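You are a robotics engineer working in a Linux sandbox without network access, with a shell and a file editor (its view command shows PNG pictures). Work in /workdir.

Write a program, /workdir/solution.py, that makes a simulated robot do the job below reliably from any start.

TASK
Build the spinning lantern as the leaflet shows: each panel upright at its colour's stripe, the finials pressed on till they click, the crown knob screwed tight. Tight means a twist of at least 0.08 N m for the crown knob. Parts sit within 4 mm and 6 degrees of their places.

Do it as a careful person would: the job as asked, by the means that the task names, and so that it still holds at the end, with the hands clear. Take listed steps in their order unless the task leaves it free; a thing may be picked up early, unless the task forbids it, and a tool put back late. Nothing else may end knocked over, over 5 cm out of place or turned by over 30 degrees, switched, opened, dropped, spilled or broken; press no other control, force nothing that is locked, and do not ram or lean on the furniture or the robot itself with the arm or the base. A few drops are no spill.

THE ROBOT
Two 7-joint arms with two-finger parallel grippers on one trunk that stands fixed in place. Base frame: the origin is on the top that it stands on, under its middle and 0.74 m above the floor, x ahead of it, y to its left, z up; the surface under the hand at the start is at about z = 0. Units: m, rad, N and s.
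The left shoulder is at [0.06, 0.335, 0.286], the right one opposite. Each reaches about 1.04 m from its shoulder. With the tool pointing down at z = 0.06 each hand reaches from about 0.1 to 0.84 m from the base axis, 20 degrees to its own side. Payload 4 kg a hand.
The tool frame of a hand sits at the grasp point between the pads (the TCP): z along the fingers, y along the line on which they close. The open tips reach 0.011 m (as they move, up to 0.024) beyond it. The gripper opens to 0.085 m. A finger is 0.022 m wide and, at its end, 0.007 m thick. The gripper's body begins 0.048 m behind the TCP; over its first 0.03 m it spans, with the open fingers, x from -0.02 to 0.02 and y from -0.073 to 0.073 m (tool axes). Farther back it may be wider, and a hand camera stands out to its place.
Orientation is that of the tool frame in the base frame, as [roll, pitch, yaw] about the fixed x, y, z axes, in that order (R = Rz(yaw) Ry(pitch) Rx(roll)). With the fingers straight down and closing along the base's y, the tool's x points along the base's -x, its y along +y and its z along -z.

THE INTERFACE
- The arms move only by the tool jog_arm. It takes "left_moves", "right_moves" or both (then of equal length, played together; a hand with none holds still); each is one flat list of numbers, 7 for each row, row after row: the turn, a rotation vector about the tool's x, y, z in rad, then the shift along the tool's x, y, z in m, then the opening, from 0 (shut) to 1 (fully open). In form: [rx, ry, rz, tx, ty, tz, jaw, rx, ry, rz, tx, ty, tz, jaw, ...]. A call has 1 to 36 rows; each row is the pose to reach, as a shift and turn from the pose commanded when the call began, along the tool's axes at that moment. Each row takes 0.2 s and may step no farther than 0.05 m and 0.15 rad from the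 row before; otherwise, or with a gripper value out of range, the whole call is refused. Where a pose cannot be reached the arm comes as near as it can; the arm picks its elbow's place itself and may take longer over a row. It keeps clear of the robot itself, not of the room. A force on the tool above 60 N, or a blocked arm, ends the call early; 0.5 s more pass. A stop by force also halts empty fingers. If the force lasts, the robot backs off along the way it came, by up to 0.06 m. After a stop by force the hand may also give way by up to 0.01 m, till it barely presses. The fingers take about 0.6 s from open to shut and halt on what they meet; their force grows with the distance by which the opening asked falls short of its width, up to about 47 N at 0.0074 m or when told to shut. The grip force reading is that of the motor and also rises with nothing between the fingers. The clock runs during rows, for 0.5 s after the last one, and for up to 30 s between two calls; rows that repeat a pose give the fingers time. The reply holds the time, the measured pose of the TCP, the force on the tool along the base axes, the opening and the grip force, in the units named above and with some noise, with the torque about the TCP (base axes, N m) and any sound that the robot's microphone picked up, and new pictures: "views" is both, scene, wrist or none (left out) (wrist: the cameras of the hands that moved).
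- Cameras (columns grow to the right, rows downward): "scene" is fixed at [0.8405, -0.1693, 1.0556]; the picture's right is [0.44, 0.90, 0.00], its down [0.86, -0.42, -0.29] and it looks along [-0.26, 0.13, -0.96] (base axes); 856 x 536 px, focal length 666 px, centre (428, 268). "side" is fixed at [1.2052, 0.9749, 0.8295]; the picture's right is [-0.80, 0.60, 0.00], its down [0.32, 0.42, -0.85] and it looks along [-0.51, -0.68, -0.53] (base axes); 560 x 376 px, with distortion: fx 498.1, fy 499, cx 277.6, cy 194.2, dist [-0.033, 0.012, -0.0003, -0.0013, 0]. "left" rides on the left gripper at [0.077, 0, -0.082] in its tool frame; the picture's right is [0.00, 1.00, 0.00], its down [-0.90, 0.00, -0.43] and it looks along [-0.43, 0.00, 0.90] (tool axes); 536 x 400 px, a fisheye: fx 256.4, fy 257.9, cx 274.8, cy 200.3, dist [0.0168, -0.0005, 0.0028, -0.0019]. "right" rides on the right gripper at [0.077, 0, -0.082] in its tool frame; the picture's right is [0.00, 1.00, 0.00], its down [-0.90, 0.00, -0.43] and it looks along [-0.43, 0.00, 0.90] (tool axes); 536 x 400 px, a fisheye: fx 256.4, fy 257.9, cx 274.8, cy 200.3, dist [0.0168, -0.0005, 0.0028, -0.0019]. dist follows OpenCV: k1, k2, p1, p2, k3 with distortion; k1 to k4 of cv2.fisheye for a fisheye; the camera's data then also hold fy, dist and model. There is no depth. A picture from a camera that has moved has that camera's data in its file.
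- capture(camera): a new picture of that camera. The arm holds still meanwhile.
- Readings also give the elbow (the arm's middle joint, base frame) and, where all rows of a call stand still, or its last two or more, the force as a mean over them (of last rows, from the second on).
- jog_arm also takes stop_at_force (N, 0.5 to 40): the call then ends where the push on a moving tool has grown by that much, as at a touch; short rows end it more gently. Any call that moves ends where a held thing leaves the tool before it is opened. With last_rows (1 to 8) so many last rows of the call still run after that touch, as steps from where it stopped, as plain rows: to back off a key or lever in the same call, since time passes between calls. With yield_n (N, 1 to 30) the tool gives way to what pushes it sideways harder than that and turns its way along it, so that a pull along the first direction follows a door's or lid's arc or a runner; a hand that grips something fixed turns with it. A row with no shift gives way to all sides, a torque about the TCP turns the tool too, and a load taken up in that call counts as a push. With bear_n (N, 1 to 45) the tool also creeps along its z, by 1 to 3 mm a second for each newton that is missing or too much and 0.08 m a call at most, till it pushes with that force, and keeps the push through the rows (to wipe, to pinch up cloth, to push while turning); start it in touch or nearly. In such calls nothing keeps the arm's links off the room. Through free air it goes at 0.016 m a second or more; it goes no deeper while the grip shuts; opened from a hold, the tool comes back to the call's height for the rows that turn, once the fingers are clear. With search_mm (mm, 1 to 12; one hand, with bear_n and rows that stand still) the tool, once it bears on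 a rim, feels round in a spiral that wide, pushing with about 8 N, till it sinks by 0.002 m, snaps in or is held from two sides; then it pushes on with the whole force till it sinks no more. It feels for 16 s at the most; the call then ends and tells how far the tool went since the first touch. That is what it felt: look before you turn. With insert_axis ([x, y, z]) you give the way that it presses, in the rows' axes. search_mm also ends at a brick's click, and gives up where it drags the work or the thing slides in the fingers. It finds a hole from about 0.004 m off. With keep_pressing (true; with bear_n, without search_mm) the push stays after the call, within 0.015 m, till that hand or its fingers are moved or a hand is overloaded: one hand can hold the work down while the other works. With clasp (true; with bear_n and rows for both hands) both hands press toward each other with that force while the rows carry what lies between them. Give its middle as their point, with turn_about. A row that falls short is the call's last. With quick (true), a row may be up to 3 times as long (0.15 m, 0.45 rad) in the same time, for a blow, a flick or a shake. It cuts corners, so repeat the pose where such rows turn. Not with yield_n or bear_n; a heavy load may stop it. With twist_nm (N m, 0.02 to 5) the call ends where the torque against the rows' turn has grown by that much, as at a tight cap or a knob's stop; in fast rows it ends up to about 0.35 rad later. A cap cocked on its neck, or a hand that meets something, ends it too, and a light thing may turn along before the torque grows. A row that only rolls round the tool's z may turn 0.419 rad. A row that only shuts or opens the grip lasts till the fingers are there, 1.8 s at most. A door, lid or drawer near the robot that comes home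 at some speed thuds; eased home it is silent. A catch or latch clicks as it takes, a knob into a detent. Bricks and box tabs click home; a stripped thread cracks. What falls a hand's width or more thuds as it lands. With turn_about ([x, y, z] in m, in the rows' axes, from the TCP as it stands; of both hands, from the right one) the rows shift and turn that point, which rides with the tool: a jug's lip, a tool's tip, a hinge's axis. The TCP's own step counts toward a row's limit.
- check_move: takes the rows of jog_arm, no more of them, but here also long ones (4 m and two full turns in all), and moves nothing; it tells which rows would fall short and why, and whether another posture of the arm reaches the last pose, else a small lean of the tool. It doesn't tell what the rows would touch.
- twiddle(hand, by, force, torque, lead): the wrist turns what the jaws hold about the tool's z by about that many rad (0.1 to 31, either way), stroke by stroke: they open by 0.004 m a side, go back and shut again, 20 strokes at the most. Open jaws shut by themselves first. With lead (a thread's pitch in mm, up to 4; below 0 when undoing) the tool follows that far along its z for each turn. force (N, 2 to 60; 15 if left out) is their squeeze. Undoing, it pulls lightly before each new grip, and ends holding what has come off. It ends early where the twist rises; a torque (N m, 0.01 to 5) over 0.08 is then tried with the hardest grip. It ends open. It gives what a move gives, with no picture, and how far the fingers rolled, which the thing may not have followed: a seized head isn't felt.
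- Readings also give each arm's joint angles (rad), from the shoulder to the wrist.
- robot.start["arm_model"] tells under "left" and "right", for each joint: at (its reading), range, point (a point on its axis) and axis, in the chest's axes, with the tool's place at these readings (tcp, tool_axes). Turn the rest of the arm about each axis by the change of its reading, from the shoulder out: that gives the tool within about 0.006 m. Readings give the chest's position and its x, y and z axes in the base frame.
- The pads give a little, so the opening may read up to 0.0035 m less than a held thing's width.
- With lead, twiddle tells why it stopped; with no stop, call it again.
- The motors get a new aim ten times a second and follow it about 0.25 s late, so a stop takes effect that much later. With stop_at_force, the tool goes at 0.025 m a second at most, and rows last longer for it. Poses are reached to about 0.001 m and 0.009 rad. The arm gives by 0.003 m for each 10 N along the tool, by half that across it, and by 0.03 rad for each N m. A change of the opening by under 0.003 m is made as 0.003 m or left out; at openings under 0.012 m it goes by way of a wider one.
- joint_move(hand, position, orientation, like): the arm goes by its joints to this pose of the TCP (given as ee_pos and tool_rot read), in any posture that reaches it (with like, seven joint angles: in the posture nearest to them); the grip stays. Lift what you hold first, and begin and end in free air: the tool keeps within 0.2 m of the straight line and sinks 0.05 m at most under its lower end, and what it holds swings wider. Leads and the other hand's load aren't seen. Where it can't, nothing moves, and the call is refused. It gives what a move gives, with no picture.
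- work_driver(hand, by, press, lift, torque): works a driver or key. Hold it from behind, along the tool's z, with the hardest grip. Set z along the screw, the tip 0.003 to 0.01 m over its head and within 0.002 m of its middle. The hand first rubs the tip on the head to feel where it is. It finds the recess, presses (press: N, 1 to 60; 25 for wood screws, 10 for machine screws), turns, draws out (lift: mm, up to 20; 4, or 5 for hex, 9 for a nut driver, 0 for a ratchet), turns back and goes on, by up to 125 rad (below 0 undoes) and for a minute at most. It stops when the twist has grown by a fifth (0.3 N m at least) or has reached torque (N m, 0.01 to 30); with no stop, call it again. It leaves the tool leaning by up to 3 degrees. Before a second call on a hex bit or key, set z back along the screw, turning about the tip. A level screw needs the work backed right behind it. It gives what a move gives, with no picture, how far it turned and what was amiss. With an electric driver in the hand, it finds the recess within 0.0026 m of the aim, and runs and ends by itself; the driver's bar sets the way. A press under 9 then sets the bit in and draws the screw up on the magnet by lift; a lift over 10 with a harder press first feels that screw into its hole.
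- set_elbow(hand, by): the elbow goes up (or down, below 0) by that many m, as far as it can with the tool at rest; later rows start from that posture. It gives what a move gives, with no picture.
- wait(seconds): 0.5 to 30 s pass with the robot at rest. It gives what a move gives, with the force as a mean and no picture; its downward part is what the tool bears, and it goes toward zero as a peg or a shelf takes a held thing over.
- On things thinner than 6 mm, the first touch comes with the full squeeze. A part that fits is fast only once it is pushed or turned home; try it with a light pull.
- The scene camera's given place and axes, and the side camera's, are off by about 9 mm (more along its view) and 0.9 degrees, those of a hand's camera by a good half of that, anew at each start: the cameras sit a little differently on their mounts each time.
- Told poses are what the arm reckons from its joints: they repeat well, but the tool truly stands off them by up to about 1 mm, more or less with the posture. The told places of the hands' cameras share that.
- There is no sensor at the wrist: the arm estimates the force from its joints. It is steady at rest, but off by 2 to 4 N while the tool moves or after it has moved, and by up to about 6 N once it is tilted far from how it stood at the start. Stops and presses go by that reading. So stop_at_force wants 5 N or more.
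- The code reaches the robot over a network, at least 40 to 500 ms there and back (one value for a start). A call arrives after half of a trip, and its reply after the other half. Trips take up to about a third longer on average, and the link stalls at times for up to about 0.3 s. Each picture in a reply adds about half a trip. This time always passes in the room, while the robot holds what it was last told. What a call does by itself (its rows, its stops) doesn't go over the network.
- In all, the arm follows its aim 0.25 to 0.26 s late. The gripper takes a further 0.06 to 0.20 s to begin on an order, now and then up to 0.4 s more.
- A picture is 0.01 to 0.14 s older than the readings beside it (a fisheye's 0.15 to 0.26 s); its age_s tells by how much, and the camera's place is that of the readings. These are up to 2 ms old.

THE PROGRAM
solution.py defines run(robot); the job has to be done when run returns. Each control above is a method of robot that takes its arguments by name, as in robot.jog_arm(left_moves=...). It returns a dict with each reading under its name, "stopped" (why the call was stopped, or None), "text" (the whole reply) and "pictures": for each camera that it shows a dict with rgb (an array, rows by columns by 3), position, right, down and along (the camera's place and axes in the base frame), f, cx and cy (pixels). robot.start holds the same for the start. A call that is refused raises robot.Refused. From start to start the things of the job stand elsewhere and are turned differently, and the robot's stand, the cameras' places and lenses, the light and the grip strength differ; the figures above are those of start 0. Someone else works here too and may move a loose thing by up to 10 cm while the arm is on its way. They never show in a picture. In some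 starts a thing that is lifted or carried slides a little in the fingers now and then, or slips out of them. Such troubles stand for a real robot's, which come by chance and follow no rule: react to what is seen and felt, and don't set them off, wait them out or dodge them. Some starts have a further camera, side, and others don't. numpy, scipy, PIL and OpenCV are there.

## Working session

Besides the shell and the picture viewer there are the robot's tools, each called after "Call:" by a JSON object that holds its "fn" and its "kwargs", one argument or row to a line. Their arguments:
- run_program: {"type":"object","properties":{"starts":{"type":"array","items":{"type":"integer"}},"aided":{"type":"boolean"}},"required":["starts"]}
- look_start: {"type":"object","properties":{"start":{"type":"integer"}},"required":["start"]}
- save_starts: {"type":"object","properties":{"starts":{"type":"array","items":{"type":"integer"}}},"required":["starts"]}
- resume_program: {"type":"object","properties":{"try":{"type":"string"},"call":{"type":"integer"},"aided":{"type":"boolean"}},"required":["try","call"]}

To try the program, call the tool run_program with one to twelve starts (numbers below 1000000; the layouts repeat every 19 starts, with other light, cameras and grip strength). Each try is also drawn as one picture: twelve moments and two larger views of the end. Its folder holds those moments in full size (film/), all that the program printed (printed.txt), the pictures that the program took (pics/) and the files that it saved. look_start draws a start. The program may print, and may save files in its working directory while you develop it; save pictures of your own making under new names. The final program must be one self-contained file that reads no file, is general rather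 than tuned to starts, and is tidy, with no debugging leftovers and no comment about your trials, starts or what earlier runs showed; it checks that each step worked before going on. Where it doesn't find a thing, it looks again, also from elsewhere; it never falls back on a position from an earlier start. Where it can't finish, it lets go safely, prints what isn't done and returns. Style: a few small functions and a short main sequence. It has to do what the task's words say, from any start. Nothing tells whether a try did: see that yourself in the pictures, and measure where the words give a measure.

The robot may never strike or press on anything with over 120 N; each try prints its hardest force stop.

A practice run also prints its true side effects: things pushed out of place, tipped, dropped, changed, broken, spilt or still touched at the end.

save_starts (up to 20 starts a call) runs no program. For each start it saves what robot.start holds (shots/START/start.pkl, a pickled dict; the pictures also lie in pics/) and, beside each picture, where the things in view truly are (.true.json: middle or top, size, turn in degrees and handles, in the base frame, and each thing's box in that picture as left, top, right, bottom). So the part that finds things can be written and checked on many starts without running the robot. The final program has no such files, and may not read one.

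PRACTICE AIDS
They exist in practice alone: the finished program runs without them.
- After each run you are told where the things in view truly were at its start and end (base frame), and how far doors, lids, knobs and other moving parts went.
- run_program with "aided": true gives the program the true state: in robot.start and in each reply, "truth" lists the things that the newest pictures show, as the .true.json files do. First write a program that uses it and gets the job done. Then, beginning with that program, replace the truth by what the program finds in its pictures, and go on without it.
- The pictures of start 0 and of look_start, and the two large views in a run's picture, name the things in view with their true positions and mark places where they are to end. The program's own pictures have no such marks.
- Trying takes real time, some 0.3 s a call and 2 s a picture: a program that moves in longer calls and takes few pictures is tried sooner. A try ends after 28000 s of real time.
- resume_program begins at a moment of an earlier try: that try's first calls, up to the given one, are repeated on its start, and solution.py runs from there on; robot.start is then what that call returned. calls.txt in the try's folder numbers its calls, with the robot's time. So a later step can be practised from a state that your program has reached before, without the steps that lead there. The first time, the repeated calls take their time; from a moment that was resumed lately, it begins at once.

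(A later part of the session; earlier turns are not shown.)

```bash
cd /workdir; cat src/e_bench.py src/f_plan.py
```

```text
# ---------------------------------------------------------------- the bench

FIELD = np.array([[0.1, -0.7], [0.9, 0.8]])
BOARD = 8 * MM
HAND_SKIN = skin(HAND, 9 * MM)
SLOTS = [block(None, (-130, 130), (-65, 195), (0, 8))] + [block(None, (x - 12, x + 12), (-38, 38), (0, 20)) for x in (-87, -29, 29, 87)]
TRAY = [block(None, (-130, 130), (-15, 15), (0, 26)), block(None, (-130, 130), (15, 229), (0, 8))]
ON_TRAY = (POST, SPINDLE, ROOF, FINIAL, KNOB)
ROOM = 0.04  # between the two hands
LOOSE = 25 * MM  # a loose part may have been moved to anywhere, so nothing travels lower than over this height


class Trouble(Exception):
    """A step that can't be finished."""


def cells(points):
    return tuple(((points[:, :2].clip(*FIELD) - FIELD[0]) / CELL).round().astype(int).T)


def survey_poses(arm):
    near, far = (0.22, 0.44) if arm.side > 0 else (-0.12, -0.32)
    return [hand_pose((x, y, 0.22), np.pi) for x, y in ((0.64, near), (0.5, near), (0.5, far), (0.64, far))]


def half_table(arm):
    return TABLE.clip((0, -0.05), None) if arm.side > 0 else TABLE.clip(None, (1, 0.15))


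def rested(part, pose):
    """The pose, set down on the table or on a board if it is nearly there."""
    lowest = apply(pose, part.bulk.points)[:, 2].min()
    error = lowest - (BOARD if lowest > BOARD / 2 else 0)
    return pose if part.racked or abs(error) > 3 * MM else raised(pose, -error)


def stairs(line, levels, step):
    """Corners that keep a line of poses above its levels; they rise by about a step at a time."""
    levels = np.maximum.accumulate(levels)
    treads, corners = (levels[-1] - levels) // step, []
    for tread in np.unique(treads)[::-1]:
        first, last = np.flatnonzero(treads == tread)[[0, -1]]
        corners += [raised(pose, max(0, levels[last] - pose[2, 3])) for pose in (line[max(first - 1, 0)], line[last])]
    return corners


def row_pose(things):
    """The middle and the direction of a row of things that runs away from the robot."""
    row = np.array([thing.pose[:2, 3] for thing in things])
    along = np.linalg.svd(row - row.mean(0))[2][0]
    return shift(*(row.min(0) + row.max(0)) / 2) @ turn(z=np.arctan(along[1] / along[0]))


class Bench:
    """The arms and all that stands before them."""

    def __init__(self, robot):
        readings = dict(robot.start)
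        self.robot, self.arms = robot, [Arm(robot, name, readings) for name in ("right", "left")]
        self.plinth, self.board, self.loose, self.built, self.doubtful = None, None, [], [], []
        # The leaflet leans back from the near edge of the work.
        x = np.arange(FIELD[0, 0], FIELD[1, 0] + CELL, CELL)
        self.ground = np.tile(np.interp(x, (0.27, 0.405), (0.28, 0))[:, None], cells(FIELD)[1][1] + 1).astype(np.float32)

    def other(self, arm):
        return self.arms[arm.side < 0]

    def near(self, thing):
        """The things that may hide a thing."""
        return [other for other in self.built[1:] + self.loose if other is not thing and np.linalg.norm(other.middle - thing.middle) < 0.17]

    def move_lantern(self, pose):
        change = pose @ inv(self.plinth.pose)
        for thing in self.built:
            thing.pose = change @ thing.pose

    def add_fixture(self, solids, pose):
        points = apply(pose, skin(solids, CELL / 2))
        np.maximum.at(self.ground, cells(points), points[:, 2])

    def relief(self, margin, without=None):
        """The height of everything over each spot, widened by the margin. Till they are found, parts may stand anywhere."""
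        heights = np.maximum(self.ground, 0 if self.built else 0.155)
        for thing in self.loose + self.built + self.doubtful:
            if thing is not without:
                np.maximum.at(heights, cells(thing.skin), thing.skin[:, 2])
        size = 2 * round(margin / CELL) + 1
        return cv2.dilate(heights, cv2.getStructuringElement(cv2.MORPH_ELLIPSE, (size, size)))

    def way(self, arm, goal):
        """Corners up, across and down to the goal, or to as near over it as is safe, even for a load that has slid in the fingers.

        A load is raised only where it has to be. Half way the hand straightens and draws in if the direct way strains the arm."""
        relief = np.maximum(self.relief(14 * MM), LOOSE)
        body = np.vstack([HAND_SKIN, skin(fingers(arm.gap)), skin(fingers(arm.opening))])
        droop = np.zeros(len(body))
        if arm.load:
            depth = arm.held.skin[:, 2].max() - apply(arm.pose, skin(fingers(arm.gap)))[:, 2].min()
            body, droop = np.vstack([body, arm.load.skin]), np.r_[droop, np.full(len(arm.load.skin), 0.7 * depth)]

        def safe_level(pose):
            points = apply(pose, body)
            return 14 * MM + pose[2, 3] + np.max(relief[cells(points)] + droop - points[:, 2])

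        goal = raised(goal, max(0, safe_level(goal) - goal[2, 3]))
        direct = arm.path(arm.aim, goal, 0.015)
        middle = upright(direct[len(direct) // 2])
        inward = unit(arm.shoulder - middle[:3, 3]) * (1, 1, 0)
        ways = []
        for vias in ([], [middle], [shift(*inward * 0.05) @ middle]):
            corners = [arm.aim]
            for end in (*vias, goal):
                end = raised(end, min(0, (corners[-1] - end)[2, 3])) if arm.load else end
                line = [corners[-1]] + arm.path(corners[-1], end, 0.015)
                corners += stairs(line, [safe_level(pose) for pose in line], 0.03 if arm.load else 1)
            corners = [corner for corner, after in zip(corners, corners[1:] + [goal]) if not np.allclose(corner, after) and corner is not arm.aim] + [goal]
            ways.append((max(0.8, *map(arm.strain, arm.through(corners, 0.03))) + 0.1 * len(vias), corners))
        return min(ways, key=lambda way: way[0])[1]

    def travel(self, arm, goal):
        """Takes a hand to the goal; the other one first goes to rest if it is in the way."""
        other = self.other(arm)
        for attempt in range(3):
            corners = self.way(arm, goal)
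            crowded = attempt or min(apart(pose, other.aim) for pose in arm.through(corners, 0.03)) < ROOM
            if crowded and goal is not arm.rest and not other.load:
                self.travel(other, other.rest)
            if arm.move(*corners) or (arm.load and not arm.holds(arm.load.part)):
                return
            arm.move(raised(arm.aim, 0.02))
        raise Trouble(f"the {arm.name} arm's way is blocked")

    def park(self):
        for arm in self.arms:
            self.travel(arm, arm.rest)

    def look_from(self, arm, poses):
        views = []
        for pose in poses:
            self.travel(arm, pose)
            views.append(arm.snap())
        return views

    def calibrate(self, arm, seed):
        """Looks at the plinth from all round and at the arm's side of the table, and fits the plinth and the hand camera's seat.

        Gives the views, or none if the plinth is not near the seed."""
        ring = [hand_pose(seed[:3, 3] + (0, 0, height), yaw * DEG * arm.side) @ shift(x=-back)
                for yaw, height, back in ((25, 0.26, 0), (100, 0.22, 0.02), (265, 0.22, 0.02), (180, 0.2, 0.04))]
        views = self.look_from(arm, ring)
        starts = likely_places(views, PLINTH, around(seed[:3, 3], 0.14), 1)
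        found = refit(views, PLINTH, starts[0], (14, 12, 8, 6)) if starts else None
        if not found or np.linalg.norm((found.pose - seed)[:2, 3]) > 0.03:
            return self.calibrate(arm, found.pose) if found and found.support > 0.15 else []
        arm.move(raised(ring[-1], -0.09))
        views.append(arm.snap())
        arm.move(ring[-1])
        views += self.look_from(arm, survey_poses(arm))
        found, camera = fit_camera(views, found.pose)
        log('calibrated', arm.name, s6(found.pose), found.support, s6(inv(MOUNT) @ camera))  #DBG
        if found.support < 0.6:
            return []
        self.plinth, arm.camera = Thing(PLINTH, found.pose), camera
        return views

    def survey(self):
        """Finds the plinth and the loose parts."""
        self.park()
        picture = self.robot.capture(camera="scene")["pictures"]["scene"]
        camera = np.vstack([np.array([picture[key] for key in ("right", "down", "along", "position")]).T, (0, 0, 0, 1)])
        seeds, views = likely_places([View(picture, camera)], PLINTH, TABLE, 3), {}
        for arm in self.arms:
            views[arm] = next(filter(None, (self.calibrate(arm, seed) for seed in seeds)), None)
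            if not views[arm]:
                raise Trouble("the plinth was not found")
            seeds = [self.plinth.pose] + seeds
        self.built = [self.plinth]
        for part in KIT:
            for arm in self.arms_for(part):
                self.note(part, views[arm], half_table(arm))
        for part in (POST, SPINDLE, *PANELS.values()):
            if self.missing(part):
                self.look_for(part)
        self.add_racks()

    def arms_for(self, part):
        return self.arms[::-1] if part in ON_TRAY else self.arms

    def add_racks(self):
        """The panels stand in slots on a board, with a cabinet beyond them, and the posts squarely in a row along the edge of a tray."""
        panels, posts = ([thing for thing in self.loose if thing.part in kinds] for kinds in (PANELS.values(), (POST, SPINDLE)))
        if len(panels) < 3 or len(posts) < 3:
            raise Trouble("the panels and posts were not found")
        self.board, tray = row_pose(panels), row_pose(posts)
        self.add_fixture(SLOTS, self.board)
        self.add_fixture(TRAY, tray)
        for arm in self.arms:
            arm.bound = self.board[1, 3] - 0.18
        for thing in posts:
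            thing.pose = thing.pose @ turn(z=yaw_of(inv(thing.pose) @ tray) * (thing.part is POST))

    def missing(self, part):
        return KIT[part] - sum(thing.part is part for thing in self.loose + self.built)

    def note(self, part, views, zone):
        """Adds the missing parts of a kind that the views show in the zone, and gives them."""
        things = search(views, part, zone, self.loose + self.built, self.missing(part)) if self.missing(part) else []
        for thing in things:
            log('found', part.name, s6(thing.pose), round(thing.support, 2))  #DBG
            thing.pose = rested(part, thing.pose)
        self.loose += things
        return things

    def look_for(self, part, point=None):
        """Searches for missing parts of a kind, round a point, if there is one, and then all over the table; gives those it finds."""
        things = []
        if point is not None:
            spots = [np.r_[point[:2] + step, 0.19].clip((0.47, self.arms[0].bound + 0.05, 0), (0.66, 0.5, 1))
                     for step in ((-0.06, -0.05), (-0.06, 0.05), (0.02, 0))]
            views = self.look_from(self.arms[int(point[1] > self.plinth.pose[1, 3])], [hand_pose(spot, np.pi) for spot in spots])
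            things = self.note(part, views, around(point, 0.15).clip(*TABLE))
        for arm in self.arms_for(part):
            things = things or self.note(part, self.look_from(arm, survey_poses(arm)), half_table(arm))
        return things


# ---------------------------------------------------------------- planning a grip

PAD = 11 * MM  # half a finger's width
PINCH = 8 * MM  # from the finger tips to the middle of the grip
PLAY = 12 * MM  # by which the fingers open wider than a part
CROWDING = {2 * MM: 8, 4 * MM: 1.5, 8 * MM: 0.5, 14 * MM: 0.15}  # the cost of coming so near to another thing
CARRY = 0.17  # the height at which a part passes over all others
ROCK = 18 * DEG  # from this tilt a small round part rocks onto its foot by itself


class Plan:
    """Which arm takes a thing, its hand's pose in the thing's frame, and the thing's pose at the goal."""

    def __init__(self, cost, arm, thing, grip, goal):
        self.cost, self.arm, self.thing, self.grip, self.goal = cost, arm, thing, grip, goal


class Rating:
    """Rates a hand's pose by the strain on the arm and by how near the open hand comes to other things."""

    def __init__(self, bench, thing, carry):
        self.reliefs, self.carry = [(bench.relief(margin, thing), cost) for margin, cost in CROWDING.items()], carry
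        self.body = np.vstack([HAND_SKIN, skin(fingers(thing.part.width + PLAY), 4 * MM)])
        self.headroom = np.where(np.arange(len(self.body)) < len(HAND_SKIN), 20 * MM, -0.5 * MM)

    def __call__(self, arm, pose, grip):
        hand = pose @ grip
        strain = max(arm.strain(hand), arm.strain(raised(hand, max(0, self.carry - pose[2, 3]))))
        if strain > 20:
            return strain + 10
        points = apply(hand, self.body)
        spots, heights = cells(points), points[:, 2] - self.headroom
        return strain + 3 * abs(hand[2, 1]) + sum(cost for relief, cost in self.reliefs if np.any(relief[spots] > heights))


def crossing(arm, pose):
    """The cost of reaching over to the other arm's side."""
    return np.interp(pose[1, 3] * arm.side, (-0.45, -0.3, 0, 0.1), (10, 2, 0.2, 0))


def grip_pose(part, yaw, lean, aside):
    """The hand's pose in the part's frame, leaning about the line on which the fingers close."""
    tips = shift(aside, 0, part.tips + PAD * abs(np.sin(lean))) @ shift(x=-PINCH * np.sin(lean))
    return turn(z=yaw) @ tips @ turn(y=lean) @ DOWN @ shift(z=-finger_reach(part.width))


def grip_sets(part):
    """Lists of grips that differ in their yaw alone, each with its cost and those yaws."""
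    flat = part in PANELS.values()
    yaws = np.array([90, 270] if flat else range(0, 360, 90 if part is POST else 15)) * DEG
    for lean in (0,) if part is KNOB else (0, 10, -10, 20, -20, 30, -30, 40, -40):
        for aside in (0, 20 * MM, -20 * MM) if flat else (0,):
            yield (lean / 30) ** 2 * (1.3 if lean > 0 else 1) + 15 * abs(aside), yaws, [grip_pose(part, yaw, lean * DEG, aside) for yaw in yaws]


def plan_carry(bench, thing, goal):
    """The easiest way to bring a standing thing to the goal, or to a pose that looks the same."""
    rate, period, plans = Rating(bench, thing, CARRY), thing.part.period, []
    for arm in bench.arms:
        for cost, yaws, grips in grip_sets(thing.part):
            cost += crossing(arm, thing.pose)
            if not plans or cost < min(plan.cost for plan in plans):
                take, put = (np.array([rate(arm, pose, grip) for grip in grips]) for pose in (thing.pose, goal))
                turns = yaws - yaws[:, None]
                costs = take[:, None] + put + (1000 * np.abs(wrap(turns, period)) if period else 0)
                first, last = np.unravel_index(costs.argmin(), costs.shape)
                plans.append(Plan(cost + costs.min(), arm, thing, grips[first], goal @ turn(z=turns[first, last])))
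    return min(plans, key=lambda plan: plan.cost)


def belly_down(pose):
    """A round part's pose, turned about its axis so that its x points up."""
    return pose @ turn(z=np.arctan2(pose[2, 1], pose[2, 0]))


def lying_grips(part, tilts, edges):
    """Grips on a lying part, in its belly-down frame, with the wrist tilted toward its tip and the fingers' edge so far from its foot."""
    for tilt, edge in zip(tilts, edges):
        up = PAD * abs(np.sin(tilt)) - 7 * MM
        for flip in (0, np.pi):
            yield shift(up, 0, edge + PAD * np.cos(tilt)) @ turn(y=np.pi / 2 - tilt) @ DOWN @ turn(z=flip) @ shift(z=-finger_reach(part.width))


def free_spots(bench, thing):
    """The nearest places on the boards with room for a part, else the place where it lies."""
    spots = np.array([(x, y, BOARD) for x in np.arange(0.46, 0.66, 0.03) for y in np.arange(-0.4, 0.55, 0.03)])
    lowest = cv2.erode(bench.ground, np.ones((25, 25)))
    spots = spots[(bench.relief(24 * MM + thing.part.size.max() / 2, thing)[cells(spots)] < BOARD + MM) & (lowest[cells(spots)] > BOARD - MM)]
    spots = spots[np.linalg.norm(spots - thing.middle, axis=1).argsort()[:12]]
    return [shift(*spot) for spot in spots] or [shift(*thing.middle[:2], thing.skin[:, 2].min())]


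def plan_stand(bench, thing):
    """The easiest way to set a lying round part on its foot, or else to lay it down where that can be done."""
    part, rate, plans = thing.part, Rating(bench, thing, 0.05), []
    thing.pose, spots = belly_down(thing.pose), free_spots(bench, thing)
    tipped = shift(x=-part.width / 2) @ turn(y=-ROCK) @ shift(x=part.width / 2)
    standing = [spot @ turn(z=yaw * DEG) @ tipped for spot in spots for yaw in range(0, 360, 30)]
    lying = [spot @ shift(z=part.width / 2) @ turn(z=-np.pi / 2) @ turn(y=-np.pi / 2) for spot in spots]
    tilts = np.array([22, 30, 38, 46]) * DEG
    edges = (2 * MM - (part.width / 2 - 7 * MM + 2 * PAD * np.sin(tilts)) * np.sin(ROCK)) / np.cos(ROCK)
    options = [(0, lying_grips(part, tilts, edges), standing)]
    options += [(2.5 + 100 * edge, lying_grips(part, np.arange(-30, 31, 15) * DEG, [edge] * 5), lying) for edge in (-3 * MM, 2 * MM, 6 * MM)]
    for cost, grips, goals in options:
        takes = [(cost + crossing(arm, thing.pose) + rate(arm, thing.pose, grip), arm, grip) for grip in grips for arm in bench.arms]
        for take, arm, grip in sorted(takes, key=lambda take: take[0])[:4]:
            plans += [Plan(take + crossing(arm, goal) + rate(arm, goal, grip), arm, thing, grip, goal) for goal in goals]
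    return min(plans, key=lambda plan: plan.cost)


def plan_watch(watcher, hands, target):
    """A pose from which a hand's camera sees a target under the other hand, best along the line on which that one's fingers close."""
    options = []
    for bearing, distance, height, side in product(np.arange(30, 151, 15) * DEG * watcher.side, (0.2, 0.24, 0.28), (0.15, 0.22), (1, -1)):
        out, height = np.array([np.cos(bearing), np.sin(bearing), 0]), height + max(0, 0.12 - target[2])
        roll = turn(x=side * (np.arctan2(distance, height) - 33 * DEG))
        pose = hand_pose(target + out * distance + UP * height, bearing - side * np.pi / 2) @ roll @ shift(-0.037, 0, 0.0815)
        crowding = np.interp(min(apart(pose, hand) for hand in hands), (ROOM, 1.5 * ROOM), (20, 0)) + np.interp(pose[0, 3], (0.33, 0.38), (5, 0))
        options.append((watcher.strain(pose) + crowding + 5 * np.hypot(distance, height) - 3 * min(0.85, abs(out @ hands[-1][:3, 1])), pose))
    return min(options, key=lambda option: option[0])[1]
```

```bash
cd /workdir; cat src/g_job.py; cat dev/dbg.py dev/build.sh dev/resume.sh
```

```text
# ---------------------------------------------------------------- picking

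class Slip(Exception):
    """A part has left the fingers."""


def check_hold(arm):
    if not arm.holds(arm.load.part):
        raise Slip


def sight(bench, arm, thing):
    """Looks whether a loose thing is still there, and refines its pose."""
    part, view = thing.part, arm.snap().behind(bench.near(thing))
    twist = 0.5 if part is POST else 20
    found = refit([view], part, thing.pose, rise=0.5, twist=twist)
    note_fit('sight', view, part, thing.pose, found)  #DBG
    if found.support < 0.5 or found.count < 20:
        return False
    both = refit([view] + thing.views, part, found.pose, (3, 2, 2), rise=0.5, twist=twist)
    note_fit('both', view, part, thing.pose, both)  #DBG
    still = np.linalg.norm(Thing(part, both.pose).middle - Thing(part, found.pose).middle) < 4 * MM and both.support > 0.5
    pose, thing.views = (both.pose, thing.views + [view]) if still else (found.pose, [view])
    if not part.period:
        pose = belly_down(pose) if is_lying(thing.pose) else pose @ turn(z=yaw_of(inv(pose) @ thing.pose))
    thing.pose = rested(part, pose)
    return True


def grab(bench, plan):
    """Grips the thing as planned and draws it steadily up; tells whether the hand has it."""
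    arm, thing, part = plan.arm, plan.thing, plan.thing.part
    hand = thing.pose @ plan.grip
    back = unit(UP - hand[2, 1] * hand[:3, 1])
    clear = shift(*back * (thing.skin[:, 2].max() - apply(hand, skin(fingers(part.width)))[:, 2].min() + 20 * MM)) @ hand
    arm.move(clear)
    arm.feel((hand, 5 * MM))
    if arm.pose[2, 3] - hand[2, 3] < 2.5 * MM:
        arm.grip(part.width - part.squeeze)
        if arm.holds(part):
            # The fingers centre and square the part, but only across the line on which they close.
            error = to_six(inv(arm.pose) @ hand) * (1, 0, 1, 0, 1, 0)
            arm.move(clear, step=8 * MM)
            if arm.holds(part):
                arm.load = Thing(part, from_six(error) @ inv(plan.grip))
                bench.loose.remove(thing)
                return True
    log('  ! grab failed')  #DBG
    arm.grip(part.width + PLAY)
    arm.move(clear, step=0.02)
    return False


def let_go(arm):
    """Opens the fingers and draws them up off the part."""
    part = arm.load.part
    rise = arm.held.skin[:, 2].max() - apply(arm.pose, skin(fingers(part.width)))[:, 2].min() + 25 * MM
    arm.load = None
    arm.grip(max(part.width + 11 * MM, 14 * MM))
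    arm.move(raised(arm.aim, rise), step=0.02)


def set_down(bench, arm, goal):
    """Sets the held part down outside the lantern."""
    part, hand = arm.load.part, goal @ inv(arm.load.pose)
    bench.travel(arm, raised(hand, 0.02))
    check_hold(arm)
    arm.feel((raised(hand, 8 * MM), 5 * MM), (raised(hand, -4 * MM), 1.5 * MM), force=6)
    log('   stood at %.1f' % ((arm.pose - hand)[2, 3] * 1e3))  #DBG
    let_go(arm)
    if abs(tilt_of(goal) - ROCK) < DEG:
        goal = shift(*apply(goal, (-part.width / 2, 0, 0)) + unit(goal[:3, 0] * (1, 1, 0)) * part.width / 2)
    bench.loose.append(Thing(part, goal))


def pick(bench, part, goal):
    """Takes a part of the kind in the way that suits the goal, standing it up first if it lies; gives the plan."""
    fresh = []
    for _ in range(10):
        things = [thing for thing in bench.loose if thing.part is part] or bench.look_for(part)
        plans = [plan_carry(bench, thing, goal) for thing in things if not is_lying(thing.pose)] or [plan_stand(bench, thing) for thing in things]
        if not plans:
            raise Trouble(f"no {part.name} was found")
        plan = min(plans, key=lambda plan: plan.cost)
        arm, thing = plan.arm, plan.thing
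        log('PICK', part.name, arm.name, 'cost %.2f' % plan.cost, 'grip', s6(plan.grip), 'at', s6(thing.pose), 'goal', s6(plan.goal))  #DBG
        arm.opening = min(part.width + PLAY, WIDEST)
        bench.travel(arm, raised(thing.pose @ plan.grip, 0.045 if is_lying(thing.pose) else part.size[2] - part.tips + 0.03))
        if not sight(bench, arm, thing) and thing not in fresh:
            log('  ! not sighted')  #DBG
            bench.loose.remove(thing)
            fresh = bench.look_for(part, thing.middle)
            continue
        fresh = []
        if grab(bench, plan):
            if not is_lying(thing.pose):
                return plan
            set_down(bench, arm, plan.goal)
    raise Trouble(f"the {part.name} could not be picked up")


# ---------------------------------------------------------------- measuring at the lantern

def needs_watcher(part):
    """Tells whether the part stands so far out of the fingers that the other hand's camera can see how it hangs."""
    return part.size.max() > 0.05


def look(bench, arm, part):
    """The hands' pictures of the lantern. The first updates its pose, and the other is brought in line with that."""
    base = inv(bench.plinth.pose)
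    model = [Solid(apply(base @ thing.pose, solid.points), solid.tint) for thing in bench.built for solid in thing.part.solids]
    views, lined_up = [], []
    for eye in [arm, bench.other(arm)][:1 + needs_watcher(part)]:
        view, other = eye.snap(), bench.other(eye)
        view.hands.append((HAND + fingers(other.gap), other.pose))
        views.append(view.behind(bench.loose + ([arm.held] if arm.load else [])))
        found = fit([view], model, shift(*bench.plinth.pose[:2, 3]) @ turn(z=yaw_of(bench.plinth.pose)), (2, 2, 0.3, 0.05, 0.05, 1.5))
        note_fit('lantern', view, PLINTH, bench.plinth.pose, found)  #DBG
        if found.support > 0.4 and found.count > 60:
            if lined_up:
                view.pose = bench.plinth.pose @ inv(found.pose) @ view.pose
            else:
                bench.move_lantern(found.pose)
            lined_up.append(view)
    if not lined_up:
        follow_plinth(bench, views)
    return views


def follow_plinth(bench, views):
    """Finds the plinth again after it has been moved."""
    places = likely_places(views, PLINTH, around(bench.plinth.middle, 0.14), 2)
    found = max((refit(views, PLINTH, place, (14, 12, 8, 6, 4, 3, 2)) for place in places), key=lambda found: found.support, default=None)
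    log('  ! lantern not seen', found and (s6(found.pose), found.support, found.count))  #DBG
    if found and found.support > 0.5 and found.count > 100:
        bench.move_lantern(found.pose)


def fit_load(bench, arm, views):
    """Finds how the part sits in the fingers: it may have slid down and swung about the pads."""
    part, pose = arm.load.part, arm.held.pose
    views = [view.behind(bench.built) for view in views]
    pads = upright(arm.pose @ shift(z=finger_reach(arm.gap) - PINCH))
    slack = np.array((1.5, 0.4, 2, 0.4, 2, 0.4) if needs_watcher(part) else (0.15, 0.4, 2, 0.4, 0.8, 0.4))
    swings = [pads @ turn(y=angle * DEG) @ inv(pads) for angle in ((0, -5, 5) if part.size[2] > 0.1 else (0,))]
    starts = [raised(swing @ pose, -drop) for drop in np.arange(0, part.size[2] - part.tips, 6 * MM) for swing in swings]
    fits = [fit(views, part.solids, start, 1.4 * slack, (6, 4, 3), pads) for start in starts]
    best = max(fits, key=lambda found: found.support + 0.03 * (found is fits[0]))
    found = fit(views, part.solids, best.pose, slack, (3, 2, 2), pads)
    for view in views: note_fit('load', view, part, pose, found)  #DBG
    log('   in hand change', s6(inv(pads) @ found.pose @ inv(pose) @ pads), 'first %.2f' % fits[0].support)  #DBG
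    if found.support > 0.35:
        arm.load.pose = inv(arm.pose) @ found.pose


def host_offset(bench, arm, views, seat):
    """How far the tops of the seat's hosts stand off their places."""
    offsets = []
    for host in (host.thing for host in seat.hosts):
        top, screens = (0, 0, host.part.size[2]), bench.near(host) + [arm.held]
        found = fit([view.behind(screens) for view in views], host.part.solids, host.pose, (0.8, 0.8, 0.3, 0.7, 0.7, 2), (6, 4, 3, 2, 2))
        for view in views: note_fit('host', view, host.part, host.pose, found)  #DBG
        offsets.append((apply(found.pose, top) - apply(host.pose, top)) * (found.support > 0.4 and found.count > 15))
    log('   offsets', (np.array(offsets) * 1e3).round(1).tolist())  #DBG
    return np.mean(offsets, axis=0) * (1, 1, 0) if offsets else np.zeros(3)


def shows_seated(bench, views, thing):
    """Tells whether the views show the thing where it belongs."""
    found = fit([view.behind(bench.near(thing)) for view in views], thing.part.solids, thing.pose, (1.5, 1.5, 1.5, 1.5, 1.5, 2))
    for view in views: note_fit('placed', view, thing.part, thing.pose, found)  #DBG
    error = inv(thing.pose) @ found.pose
    return found.support > 0.4 and found.count > 12 and np.linalg.norm(error[:3, 3]) < 3.5 * MM and tilt_of(error) < 5 * DEG


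# ---------------------------------------------------------------- placing

NUDGES = np.array([(0, 0, 0), (0, 0, 0), (1.3, 0, 0), (-1.3, 0, 0), (0, 1.3, 0), (0, -1.3, 0)]) * MM
THREAD, PITCH = 5.8 * MM, 1 * MM  # how far the knob goes down its thread, in all and in one turn
THREAD_TURN = 2 * np.pi * THREAD / PITCH


class Seat:
    """A part's place on the plinth. entry is how far above it the part meets what guides it: the hosts, or else the plinth."""

    def __init__(self, part, pose, entry, hosts=()):
        self.part, self.pose, self.entry, self.hosts, self.thing = part, pose, entry * MM, hosts, None


def post_watcher(bench, arm, seat, home):
    """Brings the free hand's camera to bear on the mouth of the seat, if there is a way."""
    watcher, mouth = bench.other(arm), apply(bench.plinth.pose @ seat.pose, (0, 0, seat.entry + 0.01))
    with suppress(Trouble):
        bench.travel(watcher, plan_watch(watcher, [arm.aim, raised(home, seat.entry), home], mouth))


def lower(arm, home, entry, offset):
    """Lowers the part through the mouth of its seat, which stands off by the offset, till it touches down."""
    mouth = shift(*offset) @ raised(home, entry)
    level = max(arm.aim[2, 3], mouth[2, 3] + 16 * MM)
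    arm.move(*[raised(pose, level - pose[2, 3]) for pose in (arm.aim, mouth)], raised(mouth, 16 * MM))
    arm.feel((raised(mouth, 6 * MM), 5 * MM), (raised(mouth, -6 * MM), 2 * MM), (raised(home, 5 * MM), 5 * MM), (raised(home, -7 * MM), 2 * MM))
    log('   height %.1f' % ((arm.pose - home)[2, 3] * 1e3), 'lateral', (arm.pose - home)[:2, 3] * 1e3)  #DBG
    check_hold(arm)


def insert(bench, plan, seat):
    """Brings the held part into its seat; tells whether it sits there. It draws the part back and measures anew when it catches."""
    arm, spot = plan.arm, inv(bench.plinth.pose) @ plan.goal

    def home():
        return bench.plinth.pose @ spot @ inv(arm.load.pose)

    def is_home():
        return (arm.pose - home())[2, 3] < min(3 * MM, seat.entry / 2)

    for nudge in NUDGES:
        bench.travel(arm, shift(*unit(home()[:3, 0] * (1, 1, 0)) * -0.035) @ raised(home(), seat.entry + 0.02))
        check_hold(arm)
        if needs_watcher(seat.part):
            post_watcher(bench, arm, seat, home())
        views = look(bench, arm, seat.part)
        check_hold(arm)
        fit_load(bench, arm, views)
        arm.heard = ""
        lower(arm, home(), seat.entry, host_offset(bench, arm, views, seat) + nudge)
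        if not is_home():
            fit_load(bench, arm, look(bench, arm, seat.part))
            log('  ! caught; now height %.1f' % ((arm.pose - home())[2, 3] * 1e3))  #DBG
        if is_home():
            return True
        arm.move(raised(arm.aim, max(0, (home() - arm.aim)[2, 3] + seat.entry) + 16 * MM), step=8 * MM)
    return False


def click_finial(arm, finial):
    """Presses on the finial's tip with the shut fingers, harder each time, till it clicks."""
    arm.grip(0)
    tip = apply(finial.pose, (0, 0, FINIAL.size[2]))
    hand = shift(*(tip - apply(arm.aim, (0, 0, finger_reach(0))))) @ arm.aim
    inward = unit((arm.shoulder - tip) * (1, 1, 0))
    for forces in ((16, 24, 32, 40), (40, 15)):
        if "snap" not in arm.heard:
            arm.move(raised(hand, 8 * MM))
            arm.feel((raised(hand, -6 * MM), 2 * MM))
            log('   tip at %.1f' % ((arm.pose - hand)[2, 3] * 1e3))  #DBG
        for force in forces:
            if "snap" not in arm.heard:
                arm.feel((shift(*(0.15 * inward - UP) * 0.04) @ arm.aim, 2.5 * MM), force=force)
    arm.move(raised(hand, 25 * MM))
    finial.pose = raised(finial.pose, -1.3 * MM)
    return "snap" in arm.heard


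def screw_knob(bench, arm):
    """Turns the knob down its thread; tells whether it came tight, and not long before the thread's end."""
    rolled = 0
    while rolled < 2 * THREAD_TURN:
        reply = bench.robot.twiddle(hand=arm.name, by=31, force=30, torque=0.13, lead=PITCH / MM)
        reason, rolled = arm.read(reply), rolled + max(1, reply["fingers rolled"])
        arm.aim, arm.opening = arm.pose, arm.gap
        st(arm, 'twiddle', True)  #DBG
        if reason:
            return "torque" in reason and rolled > THREAD_TURN / 2
    return False


def confirm(bench, arm, thing):
    """Looks whether a thing sits in its place under the hand, if need be from two more sides."""
    if np.linalg.norm(arm.pose[:2, 3] - thing.middle[:2]) > 0.08:
        return False
    for aside in (None, 0.05, -0.1):
        if aside:
            bench.travel(arm, raised(upright(arm.aim), 0.01) @ shift(y=aside))
        if shows_seated(bench, look(bench, arm, thing.part), thing):
            return True
    log('  ! not confirmed')  #DBG
    return False


def mount(bench, seat):
    """Fetches a part for the seat and fits it, beginning again if it slips out or won't go in."""
    save_state(bench, seat)  #DBG
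    part = seat.part
    for _ in range(5):
        thing, fast = Thing(part, bench.plinth.pose @ seat.pose), None
        try:
            plan = pick(bench, part, thing.pose)
            arm = plan.arm
            if not insert(bench, plan, seat):
                log('  ! put back')  #DBG
                set_down(bench, arm, plan.thing.pose)
                continue
            fast = part is not KNOB or screw_knob(bench, arm)
            let_go(arm)
        except Slip:
            arm = next(arm for arm in bench.arms if arm.load)
            log('SLIP', part.name, s6(arm.pose))  #DBG
            arm.load = None
            arm.grip(part.width + PLAY)
        spot = arm.pose[:3, 3]
        thing.pose = raised(bench.plinth.pose @ seat.pose, -THREAD * (part is KNOB and bool(fast)))
        bench.doubtful = [thing]
        seated = (part is KNOB and fast) or confirm(bench, arm, thing) or (not bench.look_for(part, spot) and fast)
        bench.doubtful = []
        if seated:
            seat.thing = thing
            bench.built.append(thing)
            if part is FINIAL and not click_finial(arm, thing):
                print("Not done: a finial did not click")
            if part is KNOB and not fast:
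                print("Not done: the crown knob is not tight")
            return
    raise Trouble(f"the {part.name} could not be fitted")


# ---------------------------------------------------------------- the leaflet

def leaflet(bench):
    """The seats in the leaflet's order; of like parts, the one farthest from the left shoulder comes first."""
    corners = sorted(CORNERS, key=lambda corner: -np.linalg.norm(apply(bench.plinth.pose, np.r_[corner, 0] * MM) - bench.arms[1].shoulder))
    lights = [Seat(LIGHT, shift(x * MM, 0, 18 * MM), 8) for x in (28, -28)]
    spindle = Seat(SPINDLE, shift(z=8.5 * MM), 17.5)
    drum = Seat(DRUM, shift(z=71 * MM), 56.5, [spindle])
    vane = Seat(VANE, shift(z=111 * MM), 16.5, [drum])
    posts = [Seat(POST, shift(x * MM, y * MM, 10 * MM), 16) for x, y in corners]
    panels = [Seat(part, STRIPES[tint] @ shift(55 * MM, 0, 26 * MM), 110.5, [post for post in posts if post.pose[:3, 3] @ STRIPES[tint][:3, 0] > 0])
              for tint, part in PANELS.items()]
    roof = Seat(ROOF, shift(z=136.3 * MM), 16, posts)
    finials = [Seat(FINIAL, raised(post.pose, 132.5 * MM), 10, [post]) for post in posts]
    return [*lights, spindle, drum, vane, *posts, *panels, roof, *finials, Seat(KNOB, shift(z=156.2 * MM + THREAD), 4.3, [roof])]


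def build(bench):
    try:
        if bench.plinth is None:
            bench.survey()
            bench.seats = leaflet(bench)
        for seat in bench.seats:
            if seat.thing is None:
                mount(bench, seat)
    except Trouble as trouble:
        print("Not done:", trouble)
    bench.park()


def run(robot):
    build(Bench(robot))


import pickle
def A(*a): return np.array(a,float)
def s6(p): 
    s=to_six(p); return '[%.1f %.1f %.1f | %.1f %.1f %.1f]'%(*(s[:3]*1e3),*(s[3:]/DEG))
np.set_printoptions(precision=4,suppress=True,linewidth=200)
NV=[0]
def keep(H,view):
    NV[0]+=1; view.n=NV[0]
    log('  view',NV[0],H.name)
    with open('views%d.pkl'%(NV[0]//50),'ab') as f:
        pickle.dump(dict(n=NV[0],rgb=view.rgb.astype(np.uint8),focal=view.focal,centre=view.centre,fisheye=view.fisheye,tool=view.tool,camera=H.camera,gap=H.gap,hand=H.name),f)
def note_fit(label,view,part,pose,found,blockers=None):
    log('  fit',label,part.name,'v%d'%view.n,'sup %.2f/%d'%(found.support,found.count),'d',s6(inv(pose)@found.pose),'at',s6(found.pose))
    with open('fits.pkl','ab') as f:
        pickle.dump(dict(label=label,n=view.n,part=part.name,start=pose,pose=found.pose,support=found.support,blockers=[([(s.points,s.tint) for s in b],w) for b,w in view.blockers]),f)
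def log(*a):
    with open('log.txt','a') as f: print(*a,file=f)
def st(H,label='',full=False):
    new={k:v for k,v in H.reply.items() if not k.startswith(('left','right','chest')) and k not in('stopped','text','time','pictures','truth') and v}
    q=H.reply[H.name+'_joint angles']; why=H.reply['stopped'] or ''
    if 'as much as was asked' in why: why='TOUCH '+why[11:17]
    log('   ',H.name[0],'#%d'%CALLS[0],label,'t',H.reply['time'],'p',H.pose[:3,3],'err',s6(inv(H.aim)@H.pose),'gap',H.gap,H.reply[H.name+'_gripper_force'],'F',np.array(H.reply[H.name+'_ft_force']),'q6 %.1f q7 %.1f ey %.2f'%(q[5],q[6],H.reply[H.name+'_elbow'][1]),'sw %.2f tw %.1f'%(H.swivel,H.posture(H.pose)[3]),why[:200],new or '')
    if full: log('      TEXT',' | '.join(l for l in H.reply['text'].split('\n') if not l.startswith(('left_','right_','chest','time')))[:700], H.reply[H.name+'_moment'])
CALLS=[0]
class Counted:
    def __init__(s,r): s.r=r; s.start=r.start; s.Refused=r.Refused
    def __getattr__(s,n):
        f=getattr(s.r,n)
        def g(**k):
            CALLS[0]+=1; return f(**k)
        return g
import io,base64,zlib,traceback,time
ALLP={p.name:p for p in [PLINTH,*KIT]}
def flat(bench):
    T={id(t):i for i,t in enumerate(bench.loose+bench.built)}
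    return dict(calls=CALLS[0],nv=NV[0],things=[(t.part.name,t.pose) for t in bench.loose+bench.built],nloose=len(bench.loose),ground=bench.ground.astype(np.float16),board=bench.board,
        arms=[dict(camera=a.camera,aim=a.aim,opening=a.opening,bound=a.bound) for a in bench.arms],seats=[(s.pose,T.get(id(s.thing))) for s in bench.seats])
def save_state(bench,seat):
    i=bench.seats.index(seat); log('STEP',i,seat.part.name,'call',CALLS[0],'cpu %.0f'%time.process_time(),'wall %.0f'%(time.time()-T0))
    open('state%02d.pkz'%i,'wb').write(zlib.compress(pickle.dumps(flat(bench))))
def restore(bench,d):
    CALLS[0]=d['calls']; NV[0]=d['nv']; T=[Thing(ALLP[n],p) for n,p in d['things']]
    bench.loose,bench.built=T[:d['nloose']],T[d['nloose']:]; bench.plinth=bench.built[0]; bench.ground=d['ground'].astype(np.float32); bench.board=d.get('board')
    for a,e in zip(bench.arms,d['arms']): a.__dict__.update(e)
    bench.seats=leaflet(bench)
    for s in bench.seats:
        for p,i in d['seats']:
            if i is not None and T[i].part is s.part and np.linalg.norm((p-s.pose)[:3,3])<.005: s.thing=T[i]
RESUME=None
T0=time.time()
def run(robot):
    bench=Bench(Counted(robot))
    if RESUME: restore(bench,pickle.loads(zlib.decompress(base64.b64decode(RESUME))))
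    try: build(bench)
    except Exception:
        log(traceback.format_exc()); print(traceback.format_exc()[-400:])
    log('END wall %.0f'%(time.time()-T0))
#!/bin/bash
# usage: build.sh [extra files appended]
cd /workdir && cat src/*.py "$@" > solution.py && python3 -m py_compile solution.py && wc -l solution.py
#!/bin/bash
# usage: resume.sh run_dir step [extra]  -> builds solution.py that resumes there, prints the call number
cd /workdir; f=$(printf "%s/state%02d.pkz" $1 $2); echo "RESUME='$(base64 -w0 $f)'" > /tmp/res.py; dev/build.sh dev/dbg.py /tmp/res.py $3; grep "^STEP $2 " $1/log.txt
```

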